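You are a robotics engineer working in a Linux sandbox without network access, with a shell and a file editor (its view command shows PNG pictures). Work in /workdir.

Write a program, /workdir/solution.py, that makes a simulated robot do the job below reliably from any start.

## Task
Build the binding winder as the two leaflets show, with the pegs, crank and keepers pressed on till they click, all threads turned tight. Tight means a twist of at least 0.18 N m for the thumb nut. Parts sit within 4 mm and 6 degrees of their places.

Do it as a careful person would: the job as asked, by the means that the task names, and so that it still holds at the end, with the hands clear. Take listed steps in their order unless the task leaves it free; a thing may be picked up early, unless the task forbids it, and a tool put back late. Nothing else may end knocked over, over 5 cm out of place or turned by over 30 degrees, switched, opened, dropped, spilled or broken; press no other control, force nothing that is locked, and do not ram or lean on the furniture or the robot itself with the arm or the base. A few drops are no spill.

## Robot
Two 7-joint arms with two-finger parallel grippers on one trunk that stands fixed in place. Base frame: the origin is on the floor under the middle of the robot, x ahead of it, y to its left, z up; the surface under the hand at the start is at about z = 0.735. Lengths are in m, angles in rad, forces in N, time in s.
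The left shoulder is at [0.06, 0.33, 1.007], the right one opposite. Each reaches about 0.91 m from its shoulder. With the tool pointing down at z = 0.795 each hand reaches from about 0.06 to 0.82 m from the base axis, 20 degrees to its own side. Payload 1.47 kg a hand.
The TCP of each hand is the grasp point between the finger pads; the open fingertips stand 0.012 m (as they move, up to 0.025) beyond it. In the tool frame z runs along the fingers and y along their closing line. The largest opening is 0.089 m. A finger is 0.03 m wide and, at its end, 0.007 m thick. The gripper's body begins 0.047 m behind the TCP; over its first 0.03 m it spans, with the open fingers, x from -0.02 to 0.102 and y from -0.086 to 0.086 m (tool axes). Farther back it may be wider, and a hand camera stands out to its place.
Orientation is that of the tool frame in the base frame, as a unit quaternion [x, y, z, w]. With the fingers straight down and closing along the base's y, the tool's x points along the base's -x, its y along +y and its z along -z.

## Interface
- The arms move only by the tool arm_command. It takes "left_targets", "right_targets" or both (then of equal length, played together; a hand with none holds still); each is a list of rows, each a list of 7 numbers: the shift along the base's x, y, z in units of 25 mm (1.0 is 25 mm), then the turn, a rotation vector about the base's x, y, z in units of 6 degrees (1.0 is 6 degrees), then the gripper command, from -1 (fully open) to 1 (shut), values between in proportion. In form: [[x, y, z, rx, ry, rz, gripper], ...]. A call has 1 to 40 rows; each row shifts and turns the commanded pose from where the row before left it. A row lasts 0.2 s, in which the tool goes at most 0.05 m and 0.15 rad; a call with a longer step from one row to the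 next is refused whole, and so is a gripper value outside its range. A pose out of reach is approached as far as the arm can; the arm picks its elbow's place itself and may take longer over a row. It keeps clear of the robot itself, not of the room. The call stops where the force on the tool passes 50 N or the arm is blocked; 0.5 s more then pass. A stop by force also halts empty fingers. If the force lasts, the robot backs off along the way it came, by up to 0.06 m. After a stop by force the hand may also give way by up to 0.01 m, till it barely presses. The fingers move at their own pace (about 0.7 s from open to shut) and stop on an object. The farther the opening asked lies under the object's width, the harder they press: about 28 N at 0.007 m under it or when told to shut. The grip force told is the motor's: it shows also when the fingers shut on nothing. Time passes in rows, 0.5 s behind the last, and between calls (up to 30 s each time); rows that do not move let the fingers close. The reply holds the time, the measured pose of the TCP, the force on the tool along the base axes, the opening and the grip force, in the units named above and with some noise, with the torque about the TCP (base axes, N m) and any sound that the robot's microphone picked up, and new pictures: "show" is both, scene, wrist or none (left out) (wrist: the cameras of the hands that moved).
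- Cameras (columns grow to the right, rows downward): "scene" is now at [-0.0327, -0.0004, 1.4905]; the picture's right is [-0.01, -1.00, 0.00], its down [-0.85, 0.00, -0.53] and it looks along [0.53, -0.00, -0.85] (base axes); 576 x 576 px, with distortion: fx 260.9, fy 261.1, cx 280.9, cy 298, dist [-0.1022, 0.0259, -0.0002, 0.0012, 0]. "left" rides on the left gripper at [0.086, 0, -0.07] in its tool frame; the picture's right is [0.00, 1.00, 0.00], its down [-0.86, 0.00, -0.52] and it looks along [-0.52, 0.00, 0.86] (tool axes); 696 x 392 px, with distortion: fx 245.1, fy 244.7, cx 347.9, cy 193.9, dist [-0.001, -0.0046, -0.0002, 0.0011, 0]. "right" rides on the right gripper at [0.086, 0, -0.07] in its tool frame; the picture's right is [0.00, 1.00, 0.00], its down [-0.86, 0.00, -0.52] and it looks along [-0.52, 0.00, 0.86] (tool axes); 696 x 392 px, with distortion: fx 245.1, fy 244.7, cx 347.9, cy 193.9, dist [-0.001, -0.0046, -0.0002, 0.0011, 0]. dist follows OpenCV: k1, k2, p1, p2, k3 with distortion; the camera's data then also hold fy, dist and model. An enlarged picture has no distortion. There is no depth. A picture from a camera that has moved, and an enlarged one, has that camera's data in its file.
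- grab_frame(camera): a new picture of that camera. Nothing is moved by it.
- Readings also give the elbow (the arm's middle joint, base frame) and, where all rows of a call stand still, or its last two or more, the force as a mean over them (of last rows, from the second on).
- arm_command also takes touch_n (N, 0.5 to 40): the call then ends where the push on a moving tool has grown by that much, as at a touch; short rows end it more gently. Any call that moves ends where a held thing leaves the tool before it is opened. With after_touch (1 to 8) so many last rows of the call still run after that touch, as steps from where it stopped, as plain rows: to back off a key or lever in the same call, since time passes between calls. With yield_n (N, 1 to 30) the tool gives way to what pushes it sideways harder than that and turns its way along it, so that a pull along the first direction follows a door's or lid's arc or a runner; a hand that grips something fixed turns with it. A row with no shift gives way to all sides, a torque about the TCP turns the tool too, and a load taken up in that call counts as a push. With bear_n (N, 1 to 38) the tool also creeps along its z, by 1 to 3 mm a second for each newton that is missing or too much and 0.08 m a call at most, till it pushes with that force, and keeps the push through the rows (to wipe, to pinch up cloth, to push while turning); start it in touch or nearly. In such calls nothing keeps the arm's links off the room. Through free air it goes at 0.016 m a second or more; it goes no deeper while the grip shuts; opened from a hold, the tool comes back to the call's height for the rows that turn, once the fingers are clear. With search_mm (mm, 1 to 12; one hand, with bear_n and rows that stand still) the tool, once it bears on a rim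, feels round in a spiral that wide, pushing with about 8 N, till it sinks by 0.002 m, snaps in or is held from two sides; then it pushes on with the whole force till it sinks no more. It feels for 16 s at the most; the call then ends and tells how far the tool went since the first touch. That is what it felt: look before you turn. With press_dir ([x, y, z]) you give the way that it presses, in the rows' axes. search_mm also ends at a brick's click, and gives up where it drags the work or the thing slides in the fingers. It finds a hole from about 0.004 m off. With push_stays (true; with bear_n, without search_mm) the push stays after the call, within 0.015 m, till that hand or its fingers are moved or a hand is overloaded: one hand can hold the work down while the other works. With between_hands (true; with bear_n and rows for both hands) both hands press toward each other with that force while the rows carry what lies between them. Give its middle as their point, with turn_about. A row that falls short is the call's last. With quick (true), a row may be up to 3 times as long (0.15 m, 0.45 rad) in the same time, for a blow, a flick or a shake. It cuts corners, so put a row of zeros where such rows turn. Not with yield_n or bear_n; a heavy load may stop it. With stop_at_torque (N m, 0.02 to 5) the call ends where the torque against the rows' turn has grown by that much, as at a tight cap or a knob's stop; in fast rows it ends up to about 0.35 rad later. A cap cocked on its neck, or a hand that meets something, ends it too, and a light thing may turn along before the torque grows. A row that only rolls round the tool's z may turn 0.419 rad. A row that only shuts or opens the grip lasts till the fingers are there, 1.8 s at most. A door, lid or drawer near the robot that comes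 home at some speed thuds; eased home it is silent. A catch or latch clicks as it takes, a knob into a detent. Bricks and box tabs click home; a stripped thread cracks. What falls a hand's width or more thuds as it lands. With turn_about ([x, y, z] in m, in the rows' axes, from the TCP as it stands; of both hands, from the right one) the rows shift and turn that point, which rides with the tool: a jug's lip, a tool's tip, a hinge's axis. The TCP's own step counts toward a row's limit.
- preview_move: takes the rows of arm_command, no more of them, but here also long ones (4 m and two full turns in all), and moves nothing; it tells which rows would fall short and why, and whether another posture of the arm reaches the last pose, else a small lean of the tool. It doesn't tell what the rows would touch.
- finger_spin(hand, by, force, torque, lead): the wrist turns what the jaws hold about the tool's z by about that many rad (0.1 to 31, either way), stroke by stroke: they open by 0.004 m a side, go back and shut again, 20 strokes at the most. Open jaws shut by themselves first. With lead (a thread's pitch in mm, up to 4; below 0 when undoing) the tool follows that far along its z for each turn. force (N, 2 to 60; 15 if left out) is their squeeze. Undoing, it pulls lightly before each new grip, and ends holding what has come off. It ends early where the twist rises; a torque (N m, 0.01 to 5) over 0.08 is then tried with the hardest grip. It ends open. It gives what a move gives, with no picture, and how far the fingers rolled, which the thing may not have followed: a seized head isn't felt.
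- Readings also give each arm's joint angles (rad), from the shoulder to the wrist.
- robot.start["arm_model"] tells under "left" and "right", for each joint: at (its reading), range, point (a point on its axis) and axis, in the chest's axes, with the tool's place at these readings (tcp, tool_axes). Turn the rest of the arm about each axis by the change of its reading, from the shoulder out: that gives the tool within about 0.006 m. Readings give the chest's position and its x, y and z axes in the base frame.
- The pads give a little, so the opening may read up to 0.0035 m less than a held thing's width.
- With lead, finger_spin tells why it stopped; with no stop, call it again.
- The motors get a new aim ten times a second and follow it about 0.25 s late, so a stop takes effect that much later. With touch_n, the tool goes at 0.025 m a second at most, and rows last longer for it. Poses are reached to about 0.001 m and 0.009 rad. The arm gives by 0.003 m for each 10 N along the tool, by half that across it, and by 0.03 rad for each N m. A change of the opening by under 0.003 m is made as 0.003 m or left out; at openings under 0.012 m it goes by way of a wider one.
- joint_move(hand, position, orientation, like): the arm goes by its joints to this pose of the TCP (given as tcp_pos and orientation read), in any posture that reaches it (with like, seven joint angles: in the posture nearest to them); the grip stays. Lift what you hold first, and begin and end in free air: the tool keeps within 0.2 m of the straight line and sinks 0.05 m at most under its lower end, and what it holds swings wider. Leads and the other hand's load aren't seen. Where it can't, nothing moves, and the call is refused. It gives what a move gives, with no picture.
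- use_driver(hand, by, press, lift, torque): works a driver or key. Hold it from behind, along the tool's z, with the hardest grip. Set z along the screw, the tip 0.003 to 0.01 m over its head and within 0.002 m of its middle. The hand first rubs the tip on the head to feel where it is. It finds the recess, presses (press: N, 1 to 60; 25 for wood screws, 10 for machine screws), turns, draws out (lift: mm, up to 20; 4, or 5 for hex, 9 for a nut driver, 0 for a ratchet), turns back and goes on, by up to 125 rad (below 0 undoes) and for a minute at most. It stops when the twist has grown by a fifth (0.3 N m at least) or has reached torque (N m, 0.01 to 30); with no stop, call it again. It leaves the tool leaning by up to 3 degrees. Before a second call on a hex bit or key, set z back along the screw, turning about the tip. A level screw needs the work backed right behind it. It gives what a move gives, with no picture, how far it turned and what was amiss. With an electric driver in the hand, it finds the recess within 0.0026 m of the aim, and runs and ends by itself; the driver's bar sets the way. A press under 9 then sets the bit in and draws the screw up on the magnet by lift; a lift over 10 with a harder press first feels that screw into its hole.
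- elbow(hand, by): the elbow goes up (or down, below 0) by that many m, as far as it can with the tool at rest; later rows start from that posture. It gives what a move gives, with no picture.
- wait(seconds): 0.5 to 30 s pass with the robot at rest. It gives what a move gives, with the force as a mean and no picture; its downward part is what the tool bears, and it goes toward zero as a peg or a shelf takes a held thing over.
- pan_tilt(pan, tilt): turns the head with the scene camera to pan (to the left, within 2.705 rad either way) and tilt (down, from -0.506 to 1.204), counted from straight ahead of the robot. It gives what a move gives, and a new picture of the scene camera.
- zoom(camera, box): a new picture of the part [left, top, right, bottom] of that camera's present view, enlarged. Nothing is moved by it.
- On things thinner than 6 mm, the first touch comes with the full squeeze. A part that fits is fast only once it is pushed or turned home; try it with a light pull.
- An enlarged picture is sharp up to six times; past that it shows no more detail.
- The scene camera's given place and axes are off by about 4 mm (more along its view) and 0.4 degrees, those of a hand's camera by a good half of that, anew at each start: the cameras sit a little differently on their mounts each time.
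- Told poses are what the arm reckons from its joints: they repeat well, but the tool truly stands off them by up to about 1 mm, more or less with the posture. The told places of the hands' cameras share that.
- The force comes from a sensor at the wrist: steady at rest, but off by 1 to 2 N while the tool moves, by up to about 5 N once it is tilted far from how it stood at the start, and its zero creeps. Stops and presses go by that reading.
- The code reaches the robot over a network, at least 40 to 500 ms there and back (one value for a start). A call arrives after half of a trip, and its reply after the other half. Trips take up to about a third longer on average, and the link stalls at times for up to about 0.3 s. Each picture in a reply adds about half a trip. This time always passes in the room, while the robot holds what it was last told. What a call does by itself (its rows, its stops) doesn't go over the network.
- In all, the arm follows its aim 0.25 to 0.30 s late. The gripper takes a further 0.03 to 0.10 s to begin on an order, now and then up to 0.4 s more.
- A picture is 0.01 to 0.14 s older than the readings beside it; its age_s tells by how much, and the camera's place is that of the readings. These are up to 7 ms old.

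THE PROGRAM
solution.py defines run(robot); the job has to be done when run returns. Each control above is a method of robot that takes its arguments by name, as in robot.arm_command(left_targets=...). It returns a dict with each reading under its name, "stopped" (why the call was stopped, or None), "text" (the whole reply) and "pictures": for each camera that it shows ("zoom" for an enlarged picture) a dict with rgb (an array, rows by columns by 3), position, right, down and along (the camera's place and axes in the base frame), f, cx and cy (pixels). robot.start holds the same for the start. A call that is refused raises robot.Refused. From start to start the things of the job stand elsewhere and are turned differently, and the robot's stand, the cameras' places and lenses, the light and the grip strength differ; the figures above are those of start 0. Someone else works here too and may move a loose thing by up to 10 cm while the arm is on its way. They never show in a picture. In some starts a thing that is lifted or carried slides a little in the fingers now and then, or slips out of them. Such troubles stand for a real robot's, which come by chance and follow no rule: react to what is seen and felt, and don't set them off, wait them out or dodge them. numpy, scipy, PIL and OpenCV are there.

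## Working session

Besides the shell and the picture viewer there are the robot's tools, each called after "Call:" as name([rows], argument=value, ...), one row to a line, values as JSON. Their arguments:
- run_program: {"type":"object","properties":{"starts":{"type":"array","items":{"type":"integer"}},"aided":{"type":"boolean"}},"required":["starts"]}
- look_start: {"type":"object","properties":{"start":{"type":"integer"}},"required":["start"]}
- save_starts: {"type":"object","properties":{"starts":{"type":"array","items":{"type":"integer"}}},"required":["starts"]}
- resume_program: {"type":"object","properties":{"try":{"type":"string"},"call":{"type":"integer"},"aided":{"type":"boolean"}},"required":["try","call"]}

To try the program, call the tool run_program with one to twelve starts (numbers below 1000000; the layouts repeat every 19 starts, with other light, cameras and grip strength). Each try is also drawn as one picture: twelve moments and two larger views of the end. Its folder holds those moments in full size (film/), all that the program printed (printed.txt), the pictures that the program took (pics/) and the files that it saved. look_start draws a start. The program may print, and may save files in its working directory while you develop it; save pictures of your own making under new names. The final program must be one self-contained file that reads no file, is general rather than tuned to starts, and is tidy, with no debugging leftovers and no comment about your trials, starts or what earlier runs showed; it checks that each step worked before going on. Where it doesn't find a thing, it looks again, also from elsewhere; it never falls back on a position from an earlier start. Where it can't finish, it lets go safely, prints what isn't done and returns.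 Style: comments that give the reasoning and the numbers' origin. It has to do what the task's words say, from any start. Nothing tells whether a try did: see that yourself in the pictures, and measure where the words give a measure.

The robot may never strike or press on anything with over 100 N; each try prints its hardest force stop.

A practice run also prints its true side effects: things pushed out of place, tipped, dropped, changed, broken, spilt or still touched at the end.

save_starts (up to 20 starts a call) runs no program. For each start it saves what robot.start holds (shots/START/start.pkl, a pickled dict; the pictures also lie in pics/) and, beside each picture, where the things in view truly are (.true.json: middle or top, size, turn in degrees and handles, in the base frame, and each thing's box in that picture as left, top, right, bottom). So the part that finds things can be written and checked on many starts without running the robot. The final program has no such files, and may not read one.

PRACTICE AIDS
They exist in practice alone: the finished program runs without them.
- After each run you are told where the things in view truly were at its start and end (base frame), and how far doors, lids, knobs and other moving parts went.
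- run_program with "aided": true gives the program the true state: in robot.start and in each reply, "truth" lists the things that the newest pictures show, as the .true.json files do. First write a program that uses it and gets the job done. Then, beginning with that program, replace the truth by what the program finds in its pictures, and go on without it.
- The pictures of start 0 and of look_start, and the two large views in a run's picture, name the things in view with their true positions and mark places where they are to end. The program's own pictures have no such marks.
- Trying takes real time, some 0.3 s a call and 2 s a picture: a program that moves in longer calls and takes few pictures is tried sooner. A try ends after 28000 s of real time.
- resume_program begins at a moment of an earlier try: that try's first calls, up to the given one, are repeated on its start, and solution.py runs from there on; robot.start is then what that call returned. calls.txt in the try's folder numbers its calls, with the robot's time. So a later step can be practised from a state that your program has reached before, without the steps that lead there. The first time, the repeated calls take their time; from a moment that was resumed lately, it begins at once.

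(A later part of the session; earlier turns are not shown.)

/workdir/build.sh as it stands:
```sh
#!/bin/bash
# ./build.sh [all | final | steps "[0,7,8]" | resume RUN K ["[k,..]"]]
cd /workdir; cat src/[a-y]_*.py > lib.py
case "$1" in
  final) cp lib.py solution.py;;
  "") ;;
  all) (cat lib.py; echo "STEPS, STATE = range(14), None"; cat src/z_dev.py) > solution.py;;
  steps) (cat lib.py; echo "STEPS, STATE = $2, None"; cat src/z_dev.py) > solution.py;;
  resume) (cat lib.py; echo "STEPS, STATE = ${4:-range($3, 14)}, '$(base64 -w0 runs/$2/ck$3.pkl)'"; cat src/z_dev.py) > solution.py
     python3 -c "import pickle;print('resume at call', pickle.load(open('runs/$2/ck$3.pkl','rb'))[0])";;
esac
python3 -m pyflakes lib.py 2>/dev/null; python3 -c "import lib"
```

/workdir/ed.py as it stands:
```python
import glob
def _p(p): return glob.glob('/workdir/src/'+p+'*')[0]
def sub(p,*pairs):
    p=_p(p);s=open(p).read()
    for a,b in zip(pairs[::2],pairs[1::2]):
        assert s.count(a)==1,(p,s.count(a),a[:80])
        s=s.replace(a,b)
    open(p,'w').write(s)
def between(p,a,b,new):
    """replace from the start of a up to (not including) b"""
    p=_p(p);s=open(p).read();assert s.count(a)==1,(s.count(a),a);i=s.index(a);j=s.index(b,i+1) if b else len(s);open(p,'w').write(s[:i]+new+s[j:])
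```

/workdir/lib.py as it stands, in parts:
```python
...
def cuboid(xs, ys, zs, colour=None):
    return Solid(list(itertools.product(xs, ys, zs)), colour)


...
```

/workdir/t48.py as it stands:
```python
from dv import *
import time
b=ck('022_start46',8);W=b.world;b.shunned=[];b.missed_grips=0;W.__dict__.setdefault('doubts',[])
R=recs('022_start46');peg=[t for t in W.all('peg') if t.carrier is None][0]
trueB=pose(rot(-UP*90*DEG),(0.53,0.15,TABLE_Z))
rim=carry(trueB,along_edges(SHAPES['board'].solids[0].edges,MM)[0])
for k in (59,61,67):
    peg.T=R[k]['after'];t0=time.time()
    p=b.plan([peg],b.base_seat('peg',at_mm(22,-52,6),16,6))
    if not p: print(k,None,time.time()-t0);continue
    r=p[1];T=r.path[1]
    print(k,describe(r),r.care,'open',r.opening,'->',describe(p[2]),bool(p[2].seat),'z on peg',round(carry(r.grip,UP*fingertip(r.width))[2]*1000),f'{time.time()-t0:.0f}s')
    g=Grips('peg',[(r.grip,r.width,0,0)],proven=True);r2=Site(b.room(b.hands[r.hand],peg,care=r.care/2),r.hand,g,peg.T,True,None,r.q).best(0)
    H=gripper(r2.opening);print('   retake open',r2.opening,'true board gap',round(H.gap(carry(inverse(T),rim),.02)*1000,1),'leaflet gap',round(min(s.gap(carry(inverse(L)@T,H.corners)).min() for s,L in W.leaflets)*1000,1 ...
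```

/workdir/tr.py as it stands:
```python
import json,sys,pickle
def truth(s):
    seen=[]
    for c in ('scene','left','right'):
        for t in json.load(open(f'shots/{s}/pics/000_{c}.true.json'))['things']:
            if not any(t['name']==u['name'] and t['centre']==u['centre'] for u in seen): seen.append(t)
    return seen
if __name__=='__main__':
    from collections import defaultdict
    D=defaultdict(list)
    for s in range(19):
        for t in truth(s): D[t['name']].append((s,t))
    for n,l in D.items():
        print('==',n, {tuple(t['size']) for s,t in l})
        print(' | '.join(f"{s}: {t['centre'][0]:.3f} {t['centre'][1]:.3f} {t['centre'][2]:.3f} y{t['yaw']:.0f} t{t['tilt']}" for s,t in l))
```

```bash
cd /workdir && sed -n 95,200p src/h_grips.py; cat dv.py | head -60
```

```text
HANDY_PLACE = (0.42, 0)         # both hands get there from all sides


class Seat:
    """A part's place on its carrier.  It goes on along the carrier's z, touching over the last travel mm;
    it may be let go up to drop mm short, where the fingers have no room to go on."""

    def __init__(self, kind, carrier, offset, travel, drop=0):
        self.kind, self.carrier, self.offset, self.travel, self.drop = kind, carrier, offset, travel * MM, drop * MM

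    @property
    def T(self):
        return self.carrier.T @ self.offset

    @property
    def axis(self):
        return self.carrier.T[:3, 2]


class Reach:
    """How a hand gets to a part's place: the tool's poses on the way, and the posture to begin in."""

    def __init__(self, site, g, v, opening, path, q, cost):
        self.hand, self.seat, self.grip, self.width = site.hand, site.seat, site.grips.poses[g], site.grips.widths[g]
        self.part, self.short, self.care = site.poses[v], site.shorts[v], site.room.care
        self.opening, self.path, self.q, self.cost = opening, path, q, cost


class Site:
    """A place where one hand takes a part or leaves it, and which of the grips can be used there."""

    def __init__(self, room, hand, grips, T, taking, seat=None, near=None):
        self.room, self.hand, self.grips, self.taking, self.seat, self.near = room, hand, grips, taking, seat, near
        self.rise = seat.axis * (seat.travel + 0.035) if seat else UP * 0.06
        poses = equivalents(grips.kind, T, taking, seat is not None)
        # A part that has slid up between the fingers may no longer reach the board before they do.
        drop = 0 if taking else seat.drop if seat else 4 * MM * grips.proven
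        shorts = [0, drop] if drop else [0]
        self.poses = np.array([shifted(P, unit(self.rise) * short) for short in shorts for P in poses])
        self.shorts = np.repeat(shorts, len(poses))
        self.rough = self.rough_costs(min(BOARD_Z, carry(T, SHAPES[grips.kind].corners)[:, 2].min()))
        self.found, self.out_of_reach = {}, set()

    def rough_costs(self, floor):
        """For every grip and pose: best with the fingers down, the camera looking down and the wrist well in reach."""
        tools = self.poses[None] @ self.grips.poses[:, None]
        tilt = np.arccos(np.clip(-tools[..., 2, 2], -1, 1))
        sight = np.arccos(np.clip(-tools[..., 2, :3] @ unit(UP * 0.02 - CAMERA_MOUNT[:3, 3]), -1, 1))
        stretch = np.linalg.norm(tools[..., :3, 3] - WRIST[2] * tools[..., :3, 2] - SHOULDER[self.hand], axis=-1)
        costs = 0.4 * tilt ** 2 + 3 * np.maximum(0, sight - 55 * DEG) ** 2 + 40 * np.maximum(0, stretch - 0.55) ** 2 \
            + 40 * np.maximum(0, 0.3 - stretch) ** 2 + 40 * self.shorts
        if self.seat:
            # Seen from straight behind, a part hides its own leading end.
            costs += 10 * np.maximum(0, 20 * DEG - sight) ** 2
        if self.near is not None:
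            turn = np.einsum("...ij,ij", tools[..., :3, :3], tool_at(self.hand, self.near)[:3, :3])
            costs += 3 * (3 - turn)
        off_floor = self.grips.lowest(self.poses) > floor + self.room.care * MM
        return np.where((tilt < 97 * DEG) & (stretch < 0.71) & off_floor, costs, np.inf)

    def reach(self, g, v):
        room, grips = self.room, self.grips
        T, width = self.poses[v] @ grips.poses[g], grips.widths[g]
        floor = room.floor_gap(gripper(width), T)
        if floor < (0.1 + 0.9 * room.care) * MM or (grips.keys[g], v) in self.out_of_reach:
            return None
        way_in = [shifted(T, -T[:3, 2] * back) for back in (0, 0.02, 0.045, STAND_OFF)]
        way_up = [shifted(T, self.rise * share) for share in (0.2, 0.5, 1)]
        for spare, penalty in ((16 * MM, 0), (7 * MM, 0.5)):
            opening = min(width + spare, FULL_OPENING)
            gap = room.way_gap([(gripper(opening), P) for P in way_in] + [(gripper(width), P) for P in way_up])
            off_floor = gap > 0 and all(room.floor_gap(gripper(opening), shifted(T, -T[:3, 2] * back * MM)) > 0
                                        for back in (0, 7, 15))
            if off_floor and grips.clears(g, opening):
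                break
        else:
            return None
        path = [way_in[-1], T, way_up[-1]] if self.taking else [way_up[-1], T, way_in[-1]]
        posture = room.posture(self.hand, path, self.near)
        if posture is None:
            self.out_of_reach.add((grips.keys[g], v))
            return None
        penalty += self.taking and room.hides(path[0], carry(self.poses[v], SHAPES[grips.kind].centre))
        cost = self.rough[g, v] + penalty + 4 * MM / gap - 0.4 + 0.5 * MM / floor + 0.6 * posture[1]
        return Reach(self, g, v, opening, path, posture[0], cost)

    def best(self, g):
        """The best reach with this grip, or None."""
        if g not in self.found:
            order = [v for v in np.argsort(self.rough[g]) if np.isfinite(self.rough[g, v])]
            # Neighbouring turns are much alike: after the very best, every third is looked at first.
            order = order[:2] + order[2::3] + order[3::3] + order[4::3]
            reaches = itertools.islice(filter(None, (self.reach(g, v) for v in order)), 6)
            self.found[g] = min(reaches, key=lambda reach: reach.cost, default=None)
        return self.found[g]


def best_pair(take, leave, limit=np.inf, patience=30):
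    """The cheapest grip under the limit that serves at both sites: (cost, reach to take, reach to leave) or None."""
    grips, best, tried = take.grips, None, dict.fromkeys(take.grips.keys, 0)
    bounds = grips.costs + take.rough.min(1) + leave.rough.min(1)
    for g in np.argsort(bounds):
        if bounds[g] >= limit or not patience:
            break
        if tried[grips.keys[g]] < 3 and grips.clears(g, min(grips.widths[g] + 16 * MM, FULL_OPENING)) \
                and take.best(g) and leave.best(g):
import sys,pickle,time,numpy as np,cv2
from lib import *
from tr import truth
np.set_printoptions(precision=2,suppress=True,linewidth=160)
NAME={'winder base':'base','forked upright':'upright','reel axle':'axle','binding roll':'roll','reel disc':'disc','fork keeper':'keeper','guide peg':'peg','thumb nut':'nut','red crank':'crank','winder project board':'board','spindle rest block':'block','leaflet':'leaflet','reel leaflet':'reel leaflet'}
def view_of(camera,p): return View(camera,p['rgb'],camera_pose(p),p['f'],(p['cx'],p['cy']))
def shots(run): return pickle.load(open(f'runs/{run}/shots.pkl','rb'))
def overlay(view,items,size=420,pad=1.15,gain=1.0,crop=True):
    """items: (shape,T,others) ; crop round the first"""
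    if crop:
        px=view.project(carry(items[0][1],items[0][0].corners));c=(px.min(0)+px.max(0))/2;r=(px.max(0)-px.min(0)).max()/2*pad+4
        k=size/(2*r);o=c-r;wh=(size,size)
    else: k=size/view.rgb.shape[1];o=np.zeros(2);wh=(size,int(view.rgb.shape[0]*k))
    im=cv2.warpAffine(view.rgb,np.c_[np.eye(2)*k,-o*k],wh,flags=cv2.INTER_CUBIC)
    im=(255*(im/255.)**(1/gain)).astype(np.uint8)
    for it in items:
        for p in visible_edges(view,*it)[1]:
            cv2.circle(im,tuple(int(x) for x in np.round((p-o)*k*16)),14,(0,255,0),-1,cv2.LINE_AA,4)
    return im
def label(im,t): cv2.putText(im,str(t),(3,14),0,0.5,(255,255,0),1,cv2.LINE_AA);return im
def sheet(ims,cols,out='v/a.png'):
    h=max(i.shape[0] for i in ims);w=max(i.shape[1] for i in ims);rows=-(-len(ims)//cols);o=np.zeros((rows*h,cols*w,3),np.uint8)
    for k,i in enumerate(ims): o[k//cols*h:k//cols*h+i.shape[0],k%cols*w:k%cols*w+i.shape[1]]=i
    cv2.imwrite(out,o[...,::-1])
def tool_of(read,h): return pose(Rotation.from_quat(read[h+'_orientation']).as_matrix(),read[h+'_tcp_pos'])
MOUNT=pose(np.c_[[0,1,0],unit([-0.8566,0,-0.516]),unit([-0.516,0,0.8566])],[0.0856,0,-0.0701])
def wview(x,C=np.eye(4)):
    v=view_of(x['cam'],x['pic']);v.told=tool_of(x['read'],x['cam'])@MOUNT;v.T=v.told@C;return v
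SURV=[('011',0),('011',1),('011',6),('011',7)]+[('012',s) for s in(21,23,24,27,28,29,30,31,33,34,35,37)]
def mosaic(r,s): return stitch([view_of('scene',x['pic']) for x in shots(f'{r}_start{s}') if x['tag']=='tile'])
def rect(v,O,ex,ey,w,h,res):
    g=np.stack(np.meshgrid(np.arange(int(w/res)),np.arange(int(h/res))),-1)*res
    return cv2.remap(v.rgb,v.project(O+g[...,:1]*ex+g[...,1:]*ey).astype(np.float32),None,cv2.INTER_LINEAR)
def world_of(l):
    D={**pickle.load(open('worlds0.pkl','rb')),**pickle.load(open('worlds1.pkl','rb'))}
    B,L,TH=D[l];W=World(B,L);W.things=[Thing(k,T) for k,T in TH];return W
LAYOUTS=[0,1,2,4,5,6,7,8,9,10,11,12,14,15,16,18]
def describe(r):
    T=r.path[1];return f"{r.hand[0]} w{r.width*1000:.0f} tilt{angle_between(T[:3,2],-UP)/DEG:.0f} az{np.arctan2(T[1,2],T[0,2])/DEG:.0f} c{r.cost:.1f}"+(f" short{r.short*1000:.0f}" if r.short else "")+(" narrow" if r.opening-r.width<.01 else "")
import glob,json
def recs(run): return pickle.load(open(f'runs/{run}/rec.pkl','rb'))
def rviews(run,rec):
    Z=sorted(glob.glob(f'runs/{run}/pics/*_zoom.png'),key=lambda p:int(p.split('/')[-1].split('_')[0]));out=[]
    for p in rec['views']:
        rgb=cv2.imread(Z[p['call']-1])[...,::-1].copy() if p['call'] else cv2.imdecode(p['png'],1)
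        v=View(p['camera'],rgb,p['T'],p['f'],p['centre']);v.screens=[(Solid(c/MM),T) for c,T in p['screens']];out.append(v)
    return out
def rworld(rec):
    w=rec['world'];W=World(w['board'],[(Solid(c/MM),T) for c,T in w['leaflets']]);W.things=[Thing(k,T) for k,T,_ in w['things']];return W
def rshow(run,ks,size=300,gain=1.3,pad=1.3):
    R=recs(run);ims=[]
    for k in ks:
        r=R[k];W=rworld(r);oth=() if r['name']=='measure_load' else W.pieces(W.things[r['index']])
        for v in rviews(run,r):
            sh=SHAPES[r['kind']];px=v.project(carry(r['after'],sh.centre))
            if v.contains(px,-100): ims.append(label(overlay(v,[(sh,r['after'],oth)],size,pad,gain),f"M{k} {r['kind']}"))
    return ims
import types,zlib
def ck(run,k):
    """the Builder as it was before step k"""
```

```bash
cd /workdir && export OMP_NUM_THREADS=1 && python3 - <<'E'
from ed import sub
sub('g_arm','''# The head camera places the board to within 3 mm, so fingers beside it keep clear of one that is larger by that.
WIDE_BOARD = cuboid((-383, 383), (-173, 173), (0, 9))''','''# The head camera places the board to within 3 mm, so fingers beside it keep clear of one that is 5 mm larger all round.
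WIDE_BOARD = cuboid((-385, 385), (-175, 175), (0, 9))''')
E
./build.sh; awk 'length>120{print FILENAME": "FNR}' lib.py; timeout 500 python3 t48.py
```

```text
59 l w12 tilt21 az-32 c2.4 narrow 0.4 open 0.019 -> l w12 tilt19 az-149 c0.5 False z on peg 40 3s
   retake open 0.019 true board gap 2.0 leaflet gap 4.6
61 l w12 tilt21 az-32 c2.4 narrow 0.4 open 0.019 -> l w12 tilt19 az-149 c0.5 False z on peg 40 3s
   retake open 0.019 true board gap 2.1 leaflet gap 4.3
67 l w12 tilt32 az-64 c2.1 narrow 0.4 open 0.019 -> l w12 tilt33 az-115 c0.6 False z on peg 39 3s
   retake open 0.028 true board gap 3.2 leaflet gap 1.2
```

```bash
cd /workdir && export OMP_NUM_THREADS=1 && (timeout 560 python3 tp.py 4 14 16 8 0 1 > tpa.txt 2>&1 &) ; timeout 560 python3 tp.py 2 5 6 7 10 11 > tpb.txt 2>&1; sleep 5; cat tpa.txt tpb.txt
```

```text
4 ax:r0.1 ro:l0.8 di:r0.3 nu:l0.6 screw:r cr:l1.8 pe:l1.9 pe:l1.9>l2.0 up:l0.1 up:l0.2 re:l1.2>l0.2 ke:l0.3 ke:l0.4 60s
14 ax:l0.6 ro:r0.8 di:r0.4 nu:l0.7 screw:r cr:l3.1 pe:l2.1 pe:r0.6>r1.9 up:l0.9>l1.2 up:l3.6!r>l0.1 re:r1.2>l0.2 ke:l0.2 ke:l0.3 68s
16 ax:r0.6 ro:r0.8 di:r0.6 nu:l2.2 screw:r cr:l3.6 pe:r3.1 pe:r2.2>l2.2 up:l0.3 up:l0.5 re:l3.0>l0.6 ke:r0.8 ke:r4.4c0.4[21s]>l1.0 89s
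8 ax:r0.3 ro:r0.8[17s] di:r0.5 nu:l1.1 screw:r cr:l1.6 pe:l1.7 pe:l2.6c0.4>l2.0 up:l0.1 up:l0.3 re:r1.2!r>l0.2 ke:l0.3[15s] ke:l0.8 74s
0 ax:r0.1 ro:r0.6 di:r0.3 nu:l1.1 screw:r cr:l2.1 pe:l0.7>l1.9 pe:r3.0c0.4[16s]>r1.9 up:l0.1 up:l0.1 re:r3.1>l0.2 ke:l0.5 ke:l0.3 77s
1 ax:r0.1 ro:r0.7 di:r0.3 nu:r0.4 screw:r cr:l2.1 pe:r3.2 pe:r1.0>l2.4 up:l0.3 up:l1.7 re:r1.3>r1.4 ke:l0.6 ke:l1.2 56s
2 ax:r0.1 ro:r0.7!r[25s] di:r0.3 nu:l0.8 screw:r cr:l2.0 pe:r3.2 pe:r0.5>l2.9 up:l0.1 up:l0.1 re:l3.1>l0.1 ke:l0.2 ke:l0.4 76s
5 ax:r0.2 ro:r0.8 di:r0.3 nu:l0.7 screw:r cr:l1.8 pe:l2.1 pe:l2.1 up:l0.2 up:l0.1 re:l1.4>l0.3 ke:l0.2 ke:l0.4 58s
6 ax:r0.1 ro:r0.9 di:r0.3 nu:l0.4 screw:r cr:l2.2 pe:r2.2!r pe:l3.4!r up:l0.1!r up:l0.2 re:r1.2>l0.2 ke:l0.3[17s] ke:l1.2 83s
7 ax:r0.2 ro:r0.7 di:r0.3 nu:r0.7 screw:r cr:l1.7 pe:r2.8 pe:r0.7>r2.1 up:l0.6 up:l1.6>r1.4 re:r2.0>l0.9 ke:l1.4[30s] ke:r0.7 78s
10 ax:r0.0 ro:l0.8 di:r0.2 nu:l0.6 screw:l cr:l3.5 pe:l1.8 pe:r3.9 up:l0.0 up:l0.1 re:l1.5!r>r0.2 ke:l0.3 ke:l0.3 67s
11 ax:r0.6!r ro:r0.8!r[16s] di:r0.7!r nu:l0.7 screw:r cr:l2.0 pe:l2.0 pe:r1.3!r>l2.0 up:l0.3 up:l0.3 re:l1.3>l0.3 ke:l0.5 ke:l0.2 66s
```

```bash
cd /workdir && ./build.sh final && cp solution.py final_v2.py && cp -r src src_bak9 && awk 'length>120' solution.py | wc -l && grep -n "open(\|pickle\|truth\|imwrite" solution.py
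```

```text
0
1374:    def is_open(stops):
1385:        trees = [[way for way in ways_out(q) if is_open(way)] for q in (start, goal)]
1396:            out, back = (next((way + [q] for way in ways if is_open([way[-1], q])), None) for ways in nearest)
```

Call:
run_program(starts=[122,114,115,116,119,120,121,124])

```text
start 122: the program ran to its end; ended at 1172 s after 697 calls; force stops 0; side effects: none; picture: runs/027_start122/film.png
truly, at the start (base frame, m): winder base middle [0.487, 0.208, 0.755], turned -117.0 degrees; forked upright middle [0.541, 0.402, 0.79], turned -31.0 degrees; forked upright middle [0.694, 0.187, 0.79], turned -32.0 degrees; reel axle middle [0.677, -0.216, 0.811], turned 91.0 degrees; binding roll middle [0.501, -0.029, 0.76], turned 110.0 degrees; reel disc middle [0.455, -0.193, 0.75], turned 5.0 degrees; fork keeper middle [0.409, 0.062, 0.754], turned 28.0 degrees; guide peg middle [0.378, -0.124, 0.751], turned -37.0 degrees; fork keeper middle [0.691, 0.382, 0.754], turned -99.0 degrees; guide peg middle [0.725, 0.013, 0.742], turned -145.0 degrees; thumb nut middle [0.687, 0.555, 0.741], turned -53.0 degrees; red crank middle [0.536, 0.534, 0.75], turned 44.0 degrees; winder project board middle [0.53, 0.15, 0.739], turned -90.0 degrees; spindle rest block middle [0.605, -0.09, 0.757], turned -90.0 degrees; leaflet middle [0.853, 0.186, 0.868], turned -93.0 degrees
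truly, at the end (base frame, m): winder base middle [0.483, 0.21, 0.755], turned -118.0 degrees; forked upright middle [0.526, 0.238, 0.796], turned -118.0 degrees; forked upright middle [0.485, 0.158, 0.796], turned -118.0 degrees; reel axle middle [0.502, 0.193, 0.825], turned -28.0 degrees; binding roll middle [0.509, 0.205, 0.824], turned 152.0 degrees; reel disc middle [0.498, 0.186, 0.825], turned 152.0 degrees; fork keeper middle [0.526, 0.238, 0.843], turned -117.0 degrees; guide peg middle [0.447, 0.254, 0.782], turned -137.0 degrees; fork keeper middle [0.485, 0.158, 0.843], turned 62.0 degrees; guide peg middle [0.427, 0.215, 0.782], turned 30.0 degrees; thumb nut middle [0.492, 0.175, 0.825], turned -28.0 degrees; red crank middle [0.471, 0.128, 0.807], turned -28.0 degrees
The binding winder is built.

start 114: the program ran to its end; ended at 1195 s after 700 calls; force stops 0; side effects: none; picture: runs/027_start114/film.png
truly, at the start (base frame, m): winder base middle [0.428, -0.008, 0.755], turned -89.0 degrees; forked upright middle [0.433, 0.302, 0.79], turned 48.0 degrees; forked upright middle [0.366, 0.176, 0.79], turned 168.0 degrees; reel axle middle [0.587, -0.232, 0.811], turned -82.0 degrees; binding roll middle [0.31, -0.2, 0.76], turned 142.0 degrees; reel disc middle [0.375, -0.38, 0.75], turned 143.0 degrees; fork keeper middle [0.56, 0.011, 0.754], turned -176.0 degrees; guide peg middle [0.596, 0.158, 0.75], turned -131.0 degrees; fork keeper middle [0.283, 0.298, 0.754], turned -27.0 degrees; guide peg middle [0.464, -0.333, 0.751], turned -25.0 degrees; thumb nut middle [0.477, 0.435, 0.741], turned -158.0 degrees; red crank middle [0.527, 0.195, 0.753], turned -135.0 degrees; spindle rest block middle [0.517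, -0.247, 0.757], turned -89.0 degrees; winder project board middle [0.438, -0.008, 0.739], turned -89.0 degrees; reel leaflet middle [0.791, -0.398, 0.855], turned -91.0 degrees; leaflet middle [0.767, 0.128, 0.868], turned -84.0 degrees
truly, at the end (base frame, m): winder base middle [0.429, -0.007, 0.755], turned -90.0 degrees; forked upright middle [0.454, 0.038, 0.796], turned -90.0 degrees; forked upright middle [0.455, -0.052, 0.796], turned 90.0 degrees; reel axle middle [0.454, -0.011, 0.825], turned 180.0 degrees; binding roll middle [0.454, 0.003, 0.825], turned 180.0 degrees; reel disc middle [0.454, -0.019, 0.824], turned 180.0 degrees; fork keeper middle [0.455, -0.052, 0.843], turned -90.0 degrees; guide peg middle [0.378, 0.015, 0.782], turned 79.0 degrees; fork keeper middle [0.454, 0.038, 0.843], turned 90.0 degrees; guide peg middle [0.377, -0.029, 0.782], turned 64.0 degrees; thumb nut middle [0.454, -0.032, 0.825], turned 0.0 degrees; red crank middle [0.458, -0.083, 0.808], turned 0.0 degrees
The binding winder is built.

start 115: the program ran to its end; ended at 1548 s after 857 calls; force stops 0; side effects: none; picture: runs/027_start115/film.png
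truly, at the start (base frame, m): winder base middle [0.661, -0.019, 0.755], turned -2.0 degrees; forked upright middle [0.746, 0.152, 0.75], turned -172.0 degrees; forked upright middle [0.38, 0.248, 0.79], turned 73.0 degrees; reel axle middle [0.417, -0.056, 0.811], turned 60.0 degrees; binding roll middle [0.46, -0.21, 0.76], turned -125.0 degrees; reel disc middle [0.42, -0.36, 0.75], turned 134.0 degrees; fork keeper middle [0.464, 0.229, 0.754], turned 41.0 degrees; guide peg middle [0.535, -0.132, 0.751], turned 164.0 degrees; fork keeper middle [0.403, 0.307, 0.754], turned -131.0 degrees; guide peg middle [0.67, -0.401, 0.742], turned -89.0 degrees; thumb nut middle [0.396, 0.1, 0.75], turned -42.0 degrees; red crank middle [0.684, 0.323, 0.753], turned -162.0 degrees; winder project board middle [0.53, 0.0, 0.739], turned -90.0 degrees; spindle rest block middle [0.605, -0.24, 0.757], turned -90.0 degrees
truly, at the end (base frame, m): winder base middle [0.661, -0.016, 0.755], turned -4.0 degrees; forked upright middle [0.708, 0.005, 0.796], turned 176.0 degrees; forked upright middle [0.618, 0.012, 0.796], turned -4.0 degrees; reel axle middle [0.67, 0.008, 0.825], turned -94.0 degrees; binding roll middle [0.656, 0.009, 0.825], turned 86.0 degrees; reel disc middle [0.678, 0.007, 0.825], turned -94.0 degrees; fork keeper middle [0.708, 0.005, 0.843], turned -6.0 degrees; guide peg middle [0.635, -0.066, 0.781], turned 91.0 degrees; fork keeper middle [0.618, 0.012, 0.843], turned -4.0 degrees; guide peg middle [0.679, -0.07, 0.782], turned -96.0 degrees; thumb nut middle [0.691, 0.007, 0.825], turned 86.0 degrees; red crank middle [0.741, 0.002, 0.807], turned -94.0 degrees
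Trying again: the fingers did not close on the peg as meant
Trying again: the left hand was stopped: stopped in row 3 (left hand): the held thing left the tool; the commanded pose is now the measured one
Trying again: the upright is not in its place
Trying again: the right arm was stopped on its way: stopped (right hand): the held thing left the tool; the commanded pose is now the measured one
The binding winder is built.

start 116: the program ran to its end; ended at 1253 s after 759 calls; force stops 0; side effects: none; picture: runs/027_start116/film.png
truly, at the start (base frame, m): winder base middle [0.346, 0.092, 0.755], turned -3.0 degrees; forked upright middle [0.552, 0.175, 0.79], turned -68.0 degrees; forked upright middle [0.383, -0.019, 0.79], turned -117.0 degrees; reel axle middle [0.596, -0.071, 0.811], turned -165.0 degrees; binding roll middle [0.286, -0.039, 0.76], turned 124.0 degrees; reel disc middle [0.371, -0.317, 0.75], turned -126.0 degrees; fork keeper middle [0.358, 0.427, 0.754], turned -4.0 degrees; guide peg middle [0.509, -0.369, 0.742], turned 122.0 degrees; fork keeper middle [0.529, 0.08, 0.754], turned 162.0 degrees; guide peg middle [0.355, -0.134, 0.751], turned 161.0 degrees; thumb nut middle [0.508, 0.241, 0.75], turned -58.0 degrees; red crank middle [0.601, 0.248, 0.748], turned -111.0 degrees; spindle rest block middle [0.505, -0.19, 0.757], turned -90.0 degrees; winder project board middle [0.43, 0.05, 0.739], turned -90.0 degrees
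truly, at the end (base frame, m): winder base middle [0.347, 0.092, 0.755], turned -3.0 degrees; forked upright middle [0.394, 0.114, 0.796], turned 177.0 degrees; forked upright middle [0.304, 0.119, 0.796], turned -4.0 degrees; reel axle middle [0.356, 0.117, 0.825], turned 86.0 degrees; binding roll middle [0.342, 0.117, 0.825], turned -94.0 degrees; reel disc middle [0.364, 0.117, 0.825], turned -94.0 degrees; fork keeper middle [0.394, 0.114, 0.843], turned 177.0 degrees; guide peg middle [0.322, 0.041, 0.782], turned 1.0 degrees; fork keeper middle [0.304, 0.119, 0.843], turned 176.0 degrees; guide peg middle [0.366, 0.039, 0.782], turned -20.0 degrees; thumb nut middle [0.377, 0.115, 0.825], turned -94.0 degrees; red crank middle [0.427, 0.109, 0.807], turned -94.0 degrees
Trying again: the left hand was stopped: stopped in row 5 (left hand): the held thing left the tool; the commanded pose is now the measured one
Trying again: the upright is not in its place
The binding winder is built.

start 119: the program ran to its end; ended at 1184 s after 688 calls; force stops 0; side effects: none; picture: runs/027_start119/film.png
truly, at the start (base frame, m): winder base middle [0.579, 0.081, 0.755], turned 91.0 degrees; forked upright middle [0.382, 0.384, 0.79], turned -90.0 degrees; forked upright middle [0.329, 0.18, 0.79], turned 174.0 degrees; reel axle middle [0.605, -0.123, 0.811], turned -13.0 degrees; binding roll middle [0.43, 0.072, 0.76], turned 26.0 degrees; reel disc middle [0.422, -0.212, 0.75], turned 99.0 degrees; fork keeper middle [0.496, 0.293, 0.754], turned 1.0 degrees; guide peg middle [0.356, -0.064, 0.751], turned -135.0 degrees; fork keeper middle [0.381, 0.321, 0.754], turned 21.0 degrees; guide peg middle [0.443, -0.098, 0.751],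 turned 66.0 degrees; thumb nut middle [0.431, 0.231, 0.75], turned -16.0 degrees; red crank middle [0.602, 0.353, 0.753], turned -99.0 degrees; spindle rest block middle [0.55, -0.132, 0.757], turned -90.0 degrees; winder project board middle [0.476, 0.108, 0.739], turned -90.0 degrees; reel leaflet middle [0.799, -0.312, 0.855], turned -96.0 degrees
truly, at the end (base frame, m): winder base middle [0.58, 0.084, 0.755], turned 94.0 degrees; forked upright middle [0.552, 0.126, 0.796], turned 95.0 degrees; forked upright middle [0.559, 0.037, 0.796], turned 95.0 degrees; reel axle middle [0.555, 0.088, 0.825], turned 5.0 degrees; binding roll middle [0.557, 0.074, 0.824], turned -175.0 degrees; reel disc middle [0.555, 0.096, 0.825], turned 5.0 degrees; fork keeper middle [0.559, 0.037, 0.843], turned 95.0 degrees; guide peg middle [0.634, 0.066, 0.781], turned 128.0 degrees; fork keeper middle [0.552, 0.126, 0.843], turned -85.0 degrees; guide peg middle [0.63, 0.11, 0.782], turned 78.0 degrees; thumb nut middle [0.553, 0.109, 0.825], turned 5.0 degrees; red crank middle [0.545, 0.159, 0.808], turned -175.0 degrees
Trying again: the crank is not in its place
The binding winder is built.

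start 120: the program ran to its end; ended at 3001 s after 1435 calls; force stops 0; side effects: none; picture: runs/027_start120/film.png
truly, at the start (base frame, m): winder base middle [0.403, 0.135, 0.755], turned -12.0 degrees; forked upright middle [0.26, 0.388, 0.79], turned 127.0 degrees; forked upright middle [0.272, 0.116, 0.79], turned 162.0 degrees; reel axle middle [0.511, -0.149, 0.811], turned -20.0 degrees; binding roll middle [0.463, -0.253, 0.756], turned 3.0 degrees; reel disc middle [0.268, -0.114, 0.75], turned -52.0 degrees; fork keeper middle [0.394, 0.32, 0.754], turned -70.0 degrees; guide peg middle [0.237, 0.179, 0.751], turned 134.0 degrees; fork keeper middle [0.541, 0.2, 0.754], turned -100.0 degrees; guide peg middle [0.58, -0.02, 0.742], turned -155.0 degrees; thumb nut middle [0.425, 0.583, 0.741], turned 29.0 degrees; red crank middle [0.403, 0.434, 0.753], turned -92.0 degrees; winder project board middle [0.38, 0.15, 0.739], turned -90.0 degrees; spindle rest block middle [0.455, -0.09, 0.757], turned -90.0 degrees; leaflet middle [0.72, 0.197, 0.868], turned -82.0 degrees; reel leaflet middle [0.71, -0.257, 0.855], turned -88.0 degrees
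truly, at the end (base frame, m): winder base middle [0.406, 0.131, 0.755], turned -12.0 degrees; forked upright middle [0.455, 0.146, 0.796], turned 167.0 degrees; forked upright middle [0.368, 0.165, 0.796], turned 167.0 degrees; reel axle middle [0.595, -0.032, 0.777], turned -106.0 degrees; binding roll middle [0.585, -0.024, 0.783], turned 87.0 degrees; reel disc middle [0.6, -0.037, 0.772], turned 171.0 degrees; fork keeper middle [0.394, 0.32, 0.754], turned -70.0 degrees; guide peg middle [0.416, 0.076, 0.782], turned -143.0 degrees; fork keeper middle [0.541, 0.2, 0.754], turned -100.0 degrees; guide peg middle [0.373, 0.085, 0.782], turned 78.0 degrees; thumb nut middle [0.609, -0.043, 0.767], turned 96.0 degrees; red crank middle [0.636, -0.087, 0.749], turned -120.0 degrees
Trying again: the left hand was stopped: stopped in row 6 (left hand): the held thing left the tool; the commanded pose is now the measured one
Trying again: the fingers did not close on the crank as meant
Trying again: the right hand was stopped: stopped in row 5 (right hand): the held thing left the tool; the commanded pose is now the measured one
Trying again: the reel is not where it was
Trying again: the reel is not where it was
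Trying again: the reel is not where it was
Trying again: the reel is not where it was
Trying again: the reel is not in its place
Trying again: the reel is not in its place
Trying again: the reel is not in its place
Trying again: the reel is not in its place
Trying again: the reel is not in its place
Trying again: the reel is not in its place
Stopped: the reel could not be put in its place. Not done: lay the reel into the forks, press the first keeper on, press the second keeper on.

start 121: the program ran to its end; ended at 1491 s after 860 calls; force stops 0; side effects: none; picture: runs/027_start121/film.png
truly, at the start (base frame, m): winder base middle [0.638, 0.052, 0.755], turned 165.0 degrees; forked upright middle [0.754, 0.259, 0.745], turned -39.0 degrees; forked upright middle [0.541, 0.416, 0.781], turned -102.0 degrees; reel axle middle [0.661, -0.237, 0.811], turned -103.0 degrees; binding roll middle [0.504, -0.413, 0.751], turned -132.0 degrees; reel disc middle [0.4, -0.159, 0.75], turned -113.0 degrees; fork keeper middle [0.417, -0.058, 0.754], turned -59.0 degrees; guide peg middle [0.517, -0.251, 0.751], turned -74.0 degrees; fork keeper middle [0.575, 0.202, 0.754], turned 42.0 degrees; guide peg middle [0.694, -0.34, 0.751], turned -107.0 degrees; thumb nut middle [0.405, 0.169, 0.75], turned -150.0 degrees; red crank middle [0.437, 0.308, 0.753], turned -5.0 degrees; winder project board middle [0.534, 0.009, 0.739], turned -89.0 degrees; spindle rest block middle [0.613, -0.23, 0.757], turned -89.0 degrees
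truly, at the end (base frame, m): winder base middle [0.64, 0.056, 0.755], turned 164.0 degrees; forked upright middle [0.59, 0.045, 0.796], turned -16.0 degrees; forked upright middle [0.677, 0.019, 0.796], turned 163.0 degrees; reel axle middle [0.626, 0.035, 0.825], turned 73.0 degrees; binding roll middle [0.639, 0.031, 0.824], turned 73.0 degrees; reel disc middle [0.618, 0.038, 0.825], turned -107.0 degrees; fork keeper middle [0.59, 0.045, 0.843], turned -16.0 degrees; guide peg middle [0.676, 0.1, 0.781], turned -178.0 degrees; fork keeper middle [0.677, 0.019, 0.843], turned -16.0 degrees; guide peg middle [0.634, 0.112, 0.782], turned 99.0 degrees; thumb nut middle [0.606, 0.041, 0.825], turned 73.0 degrees; red crank middle [0.555, 0.05, 0.808], turned -107.0 degrees
The binding winder is built.

start 124: the program ran to its end; ended at 1352 s after 809 calls; force stops 0; side effects: none; picture: runs/027_start124/film.png
truly, at the start (base frame, m): winder base middle [0.297, 0.122, 0.755], turned 112.0 degrees; forked upright middle [0.351, 0.538, 0.781], turned 30.0 degrees; forked upright middle [0.501, 0.478, 0.79], turned -87.0 degrees; reel axle middle [0.544, -0.263, 0.811], turned -65.0 degrees; binding roll middle [0.525, 0.136, 0.76], turned -148.0 degrees; reel disc middle [0.314, -0.128, 0.75], turned -91.0 degrees; fork keeper middle [0.377, 0.419, 0.754], turned -154.0 degrees; guide peg middle [0.341, -0.254, 0.751], turned 122.0 degrees; fork keeper middle [0.543, 0.295, 0.754], turned -93.0 degrees; guide peg middle [0.223, -0.096, 0.751], turned 172.0 degrees; thumb nut middle [0.228, 0.444, 0.75], turned 20.0 degrees; red crank middle [0.563, 0.247, 0.749], turned 169.0 degrees; spindle rest block middle [0.455, -0.14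, 0.757], turned -90.0 degrees; winder project board middle [0.38, 0.1, 0.739], turned -90.0 degrees; reel leaflet middle [0.806, -0.257, 0.855], turned -93.0 degrees; leaflet middle [0.725, 0.193, 0.868], turned -92.0 degrees
truly, at the end (base frame, m): winder base middle [0.298, 0.123, 0.755], turned 112.0 degrees; forked upright middle [0.292, 0.072, 0.796], turned 112.0 degrees; forked upright middle [0.259, 0.156, 0.796], turned 112.0 degrees; reel axle middle [0.273, 0.12, 0.825], turned 22.0 degrees; binding roll middle [0.279, 0.107, 0.825], turned 22.0 degrees; reel disc middle [0.271, 0.128, 0.825], turned 22.0 degrees; fork keeper middle [0.259, 0.156, 0.843], turned 112.0 degrees; guide peg middle [0.338, 0.163, 0.781], turned -19.0 degrees; fork keeper middle [0.292, 0.072, 0.843], turned -68.0 degrees; guide peg middle [0.355, 0.122, 0.782], turned 106.0 degrees; thumb nut middle [0.266, 0.14, 0.825], turned -158.0 degrees; red crank middle [0.244, 0.186, 0.807], turned -158.0 degrees
Trying again: the nut is not where it was
Trying again: the nut is not where it was
Trying again: no way was found for the right arm
The binding winder is built.
```

```bash
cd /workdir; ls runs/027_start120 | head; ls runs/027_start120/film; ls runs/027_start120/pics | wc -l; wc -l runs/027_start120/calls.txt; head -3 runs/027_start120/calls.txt
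```

```text
calls.txt
film
film.png
pics
printed.txt
solution.py
00_0s.png
01_53s.png
02_167s.png
03_260s.png
04_412s.png
05_660s.png
06_1018s.png
07_1263s.png
08_1571s.png
09_1938s.png
10_2531s.png
11_3001s.png
1172
1435 runs/027_start120/calls.txt
1 3.9 s joint_move
2 7.5 s joint_move
3 11.3 s joint_move
```

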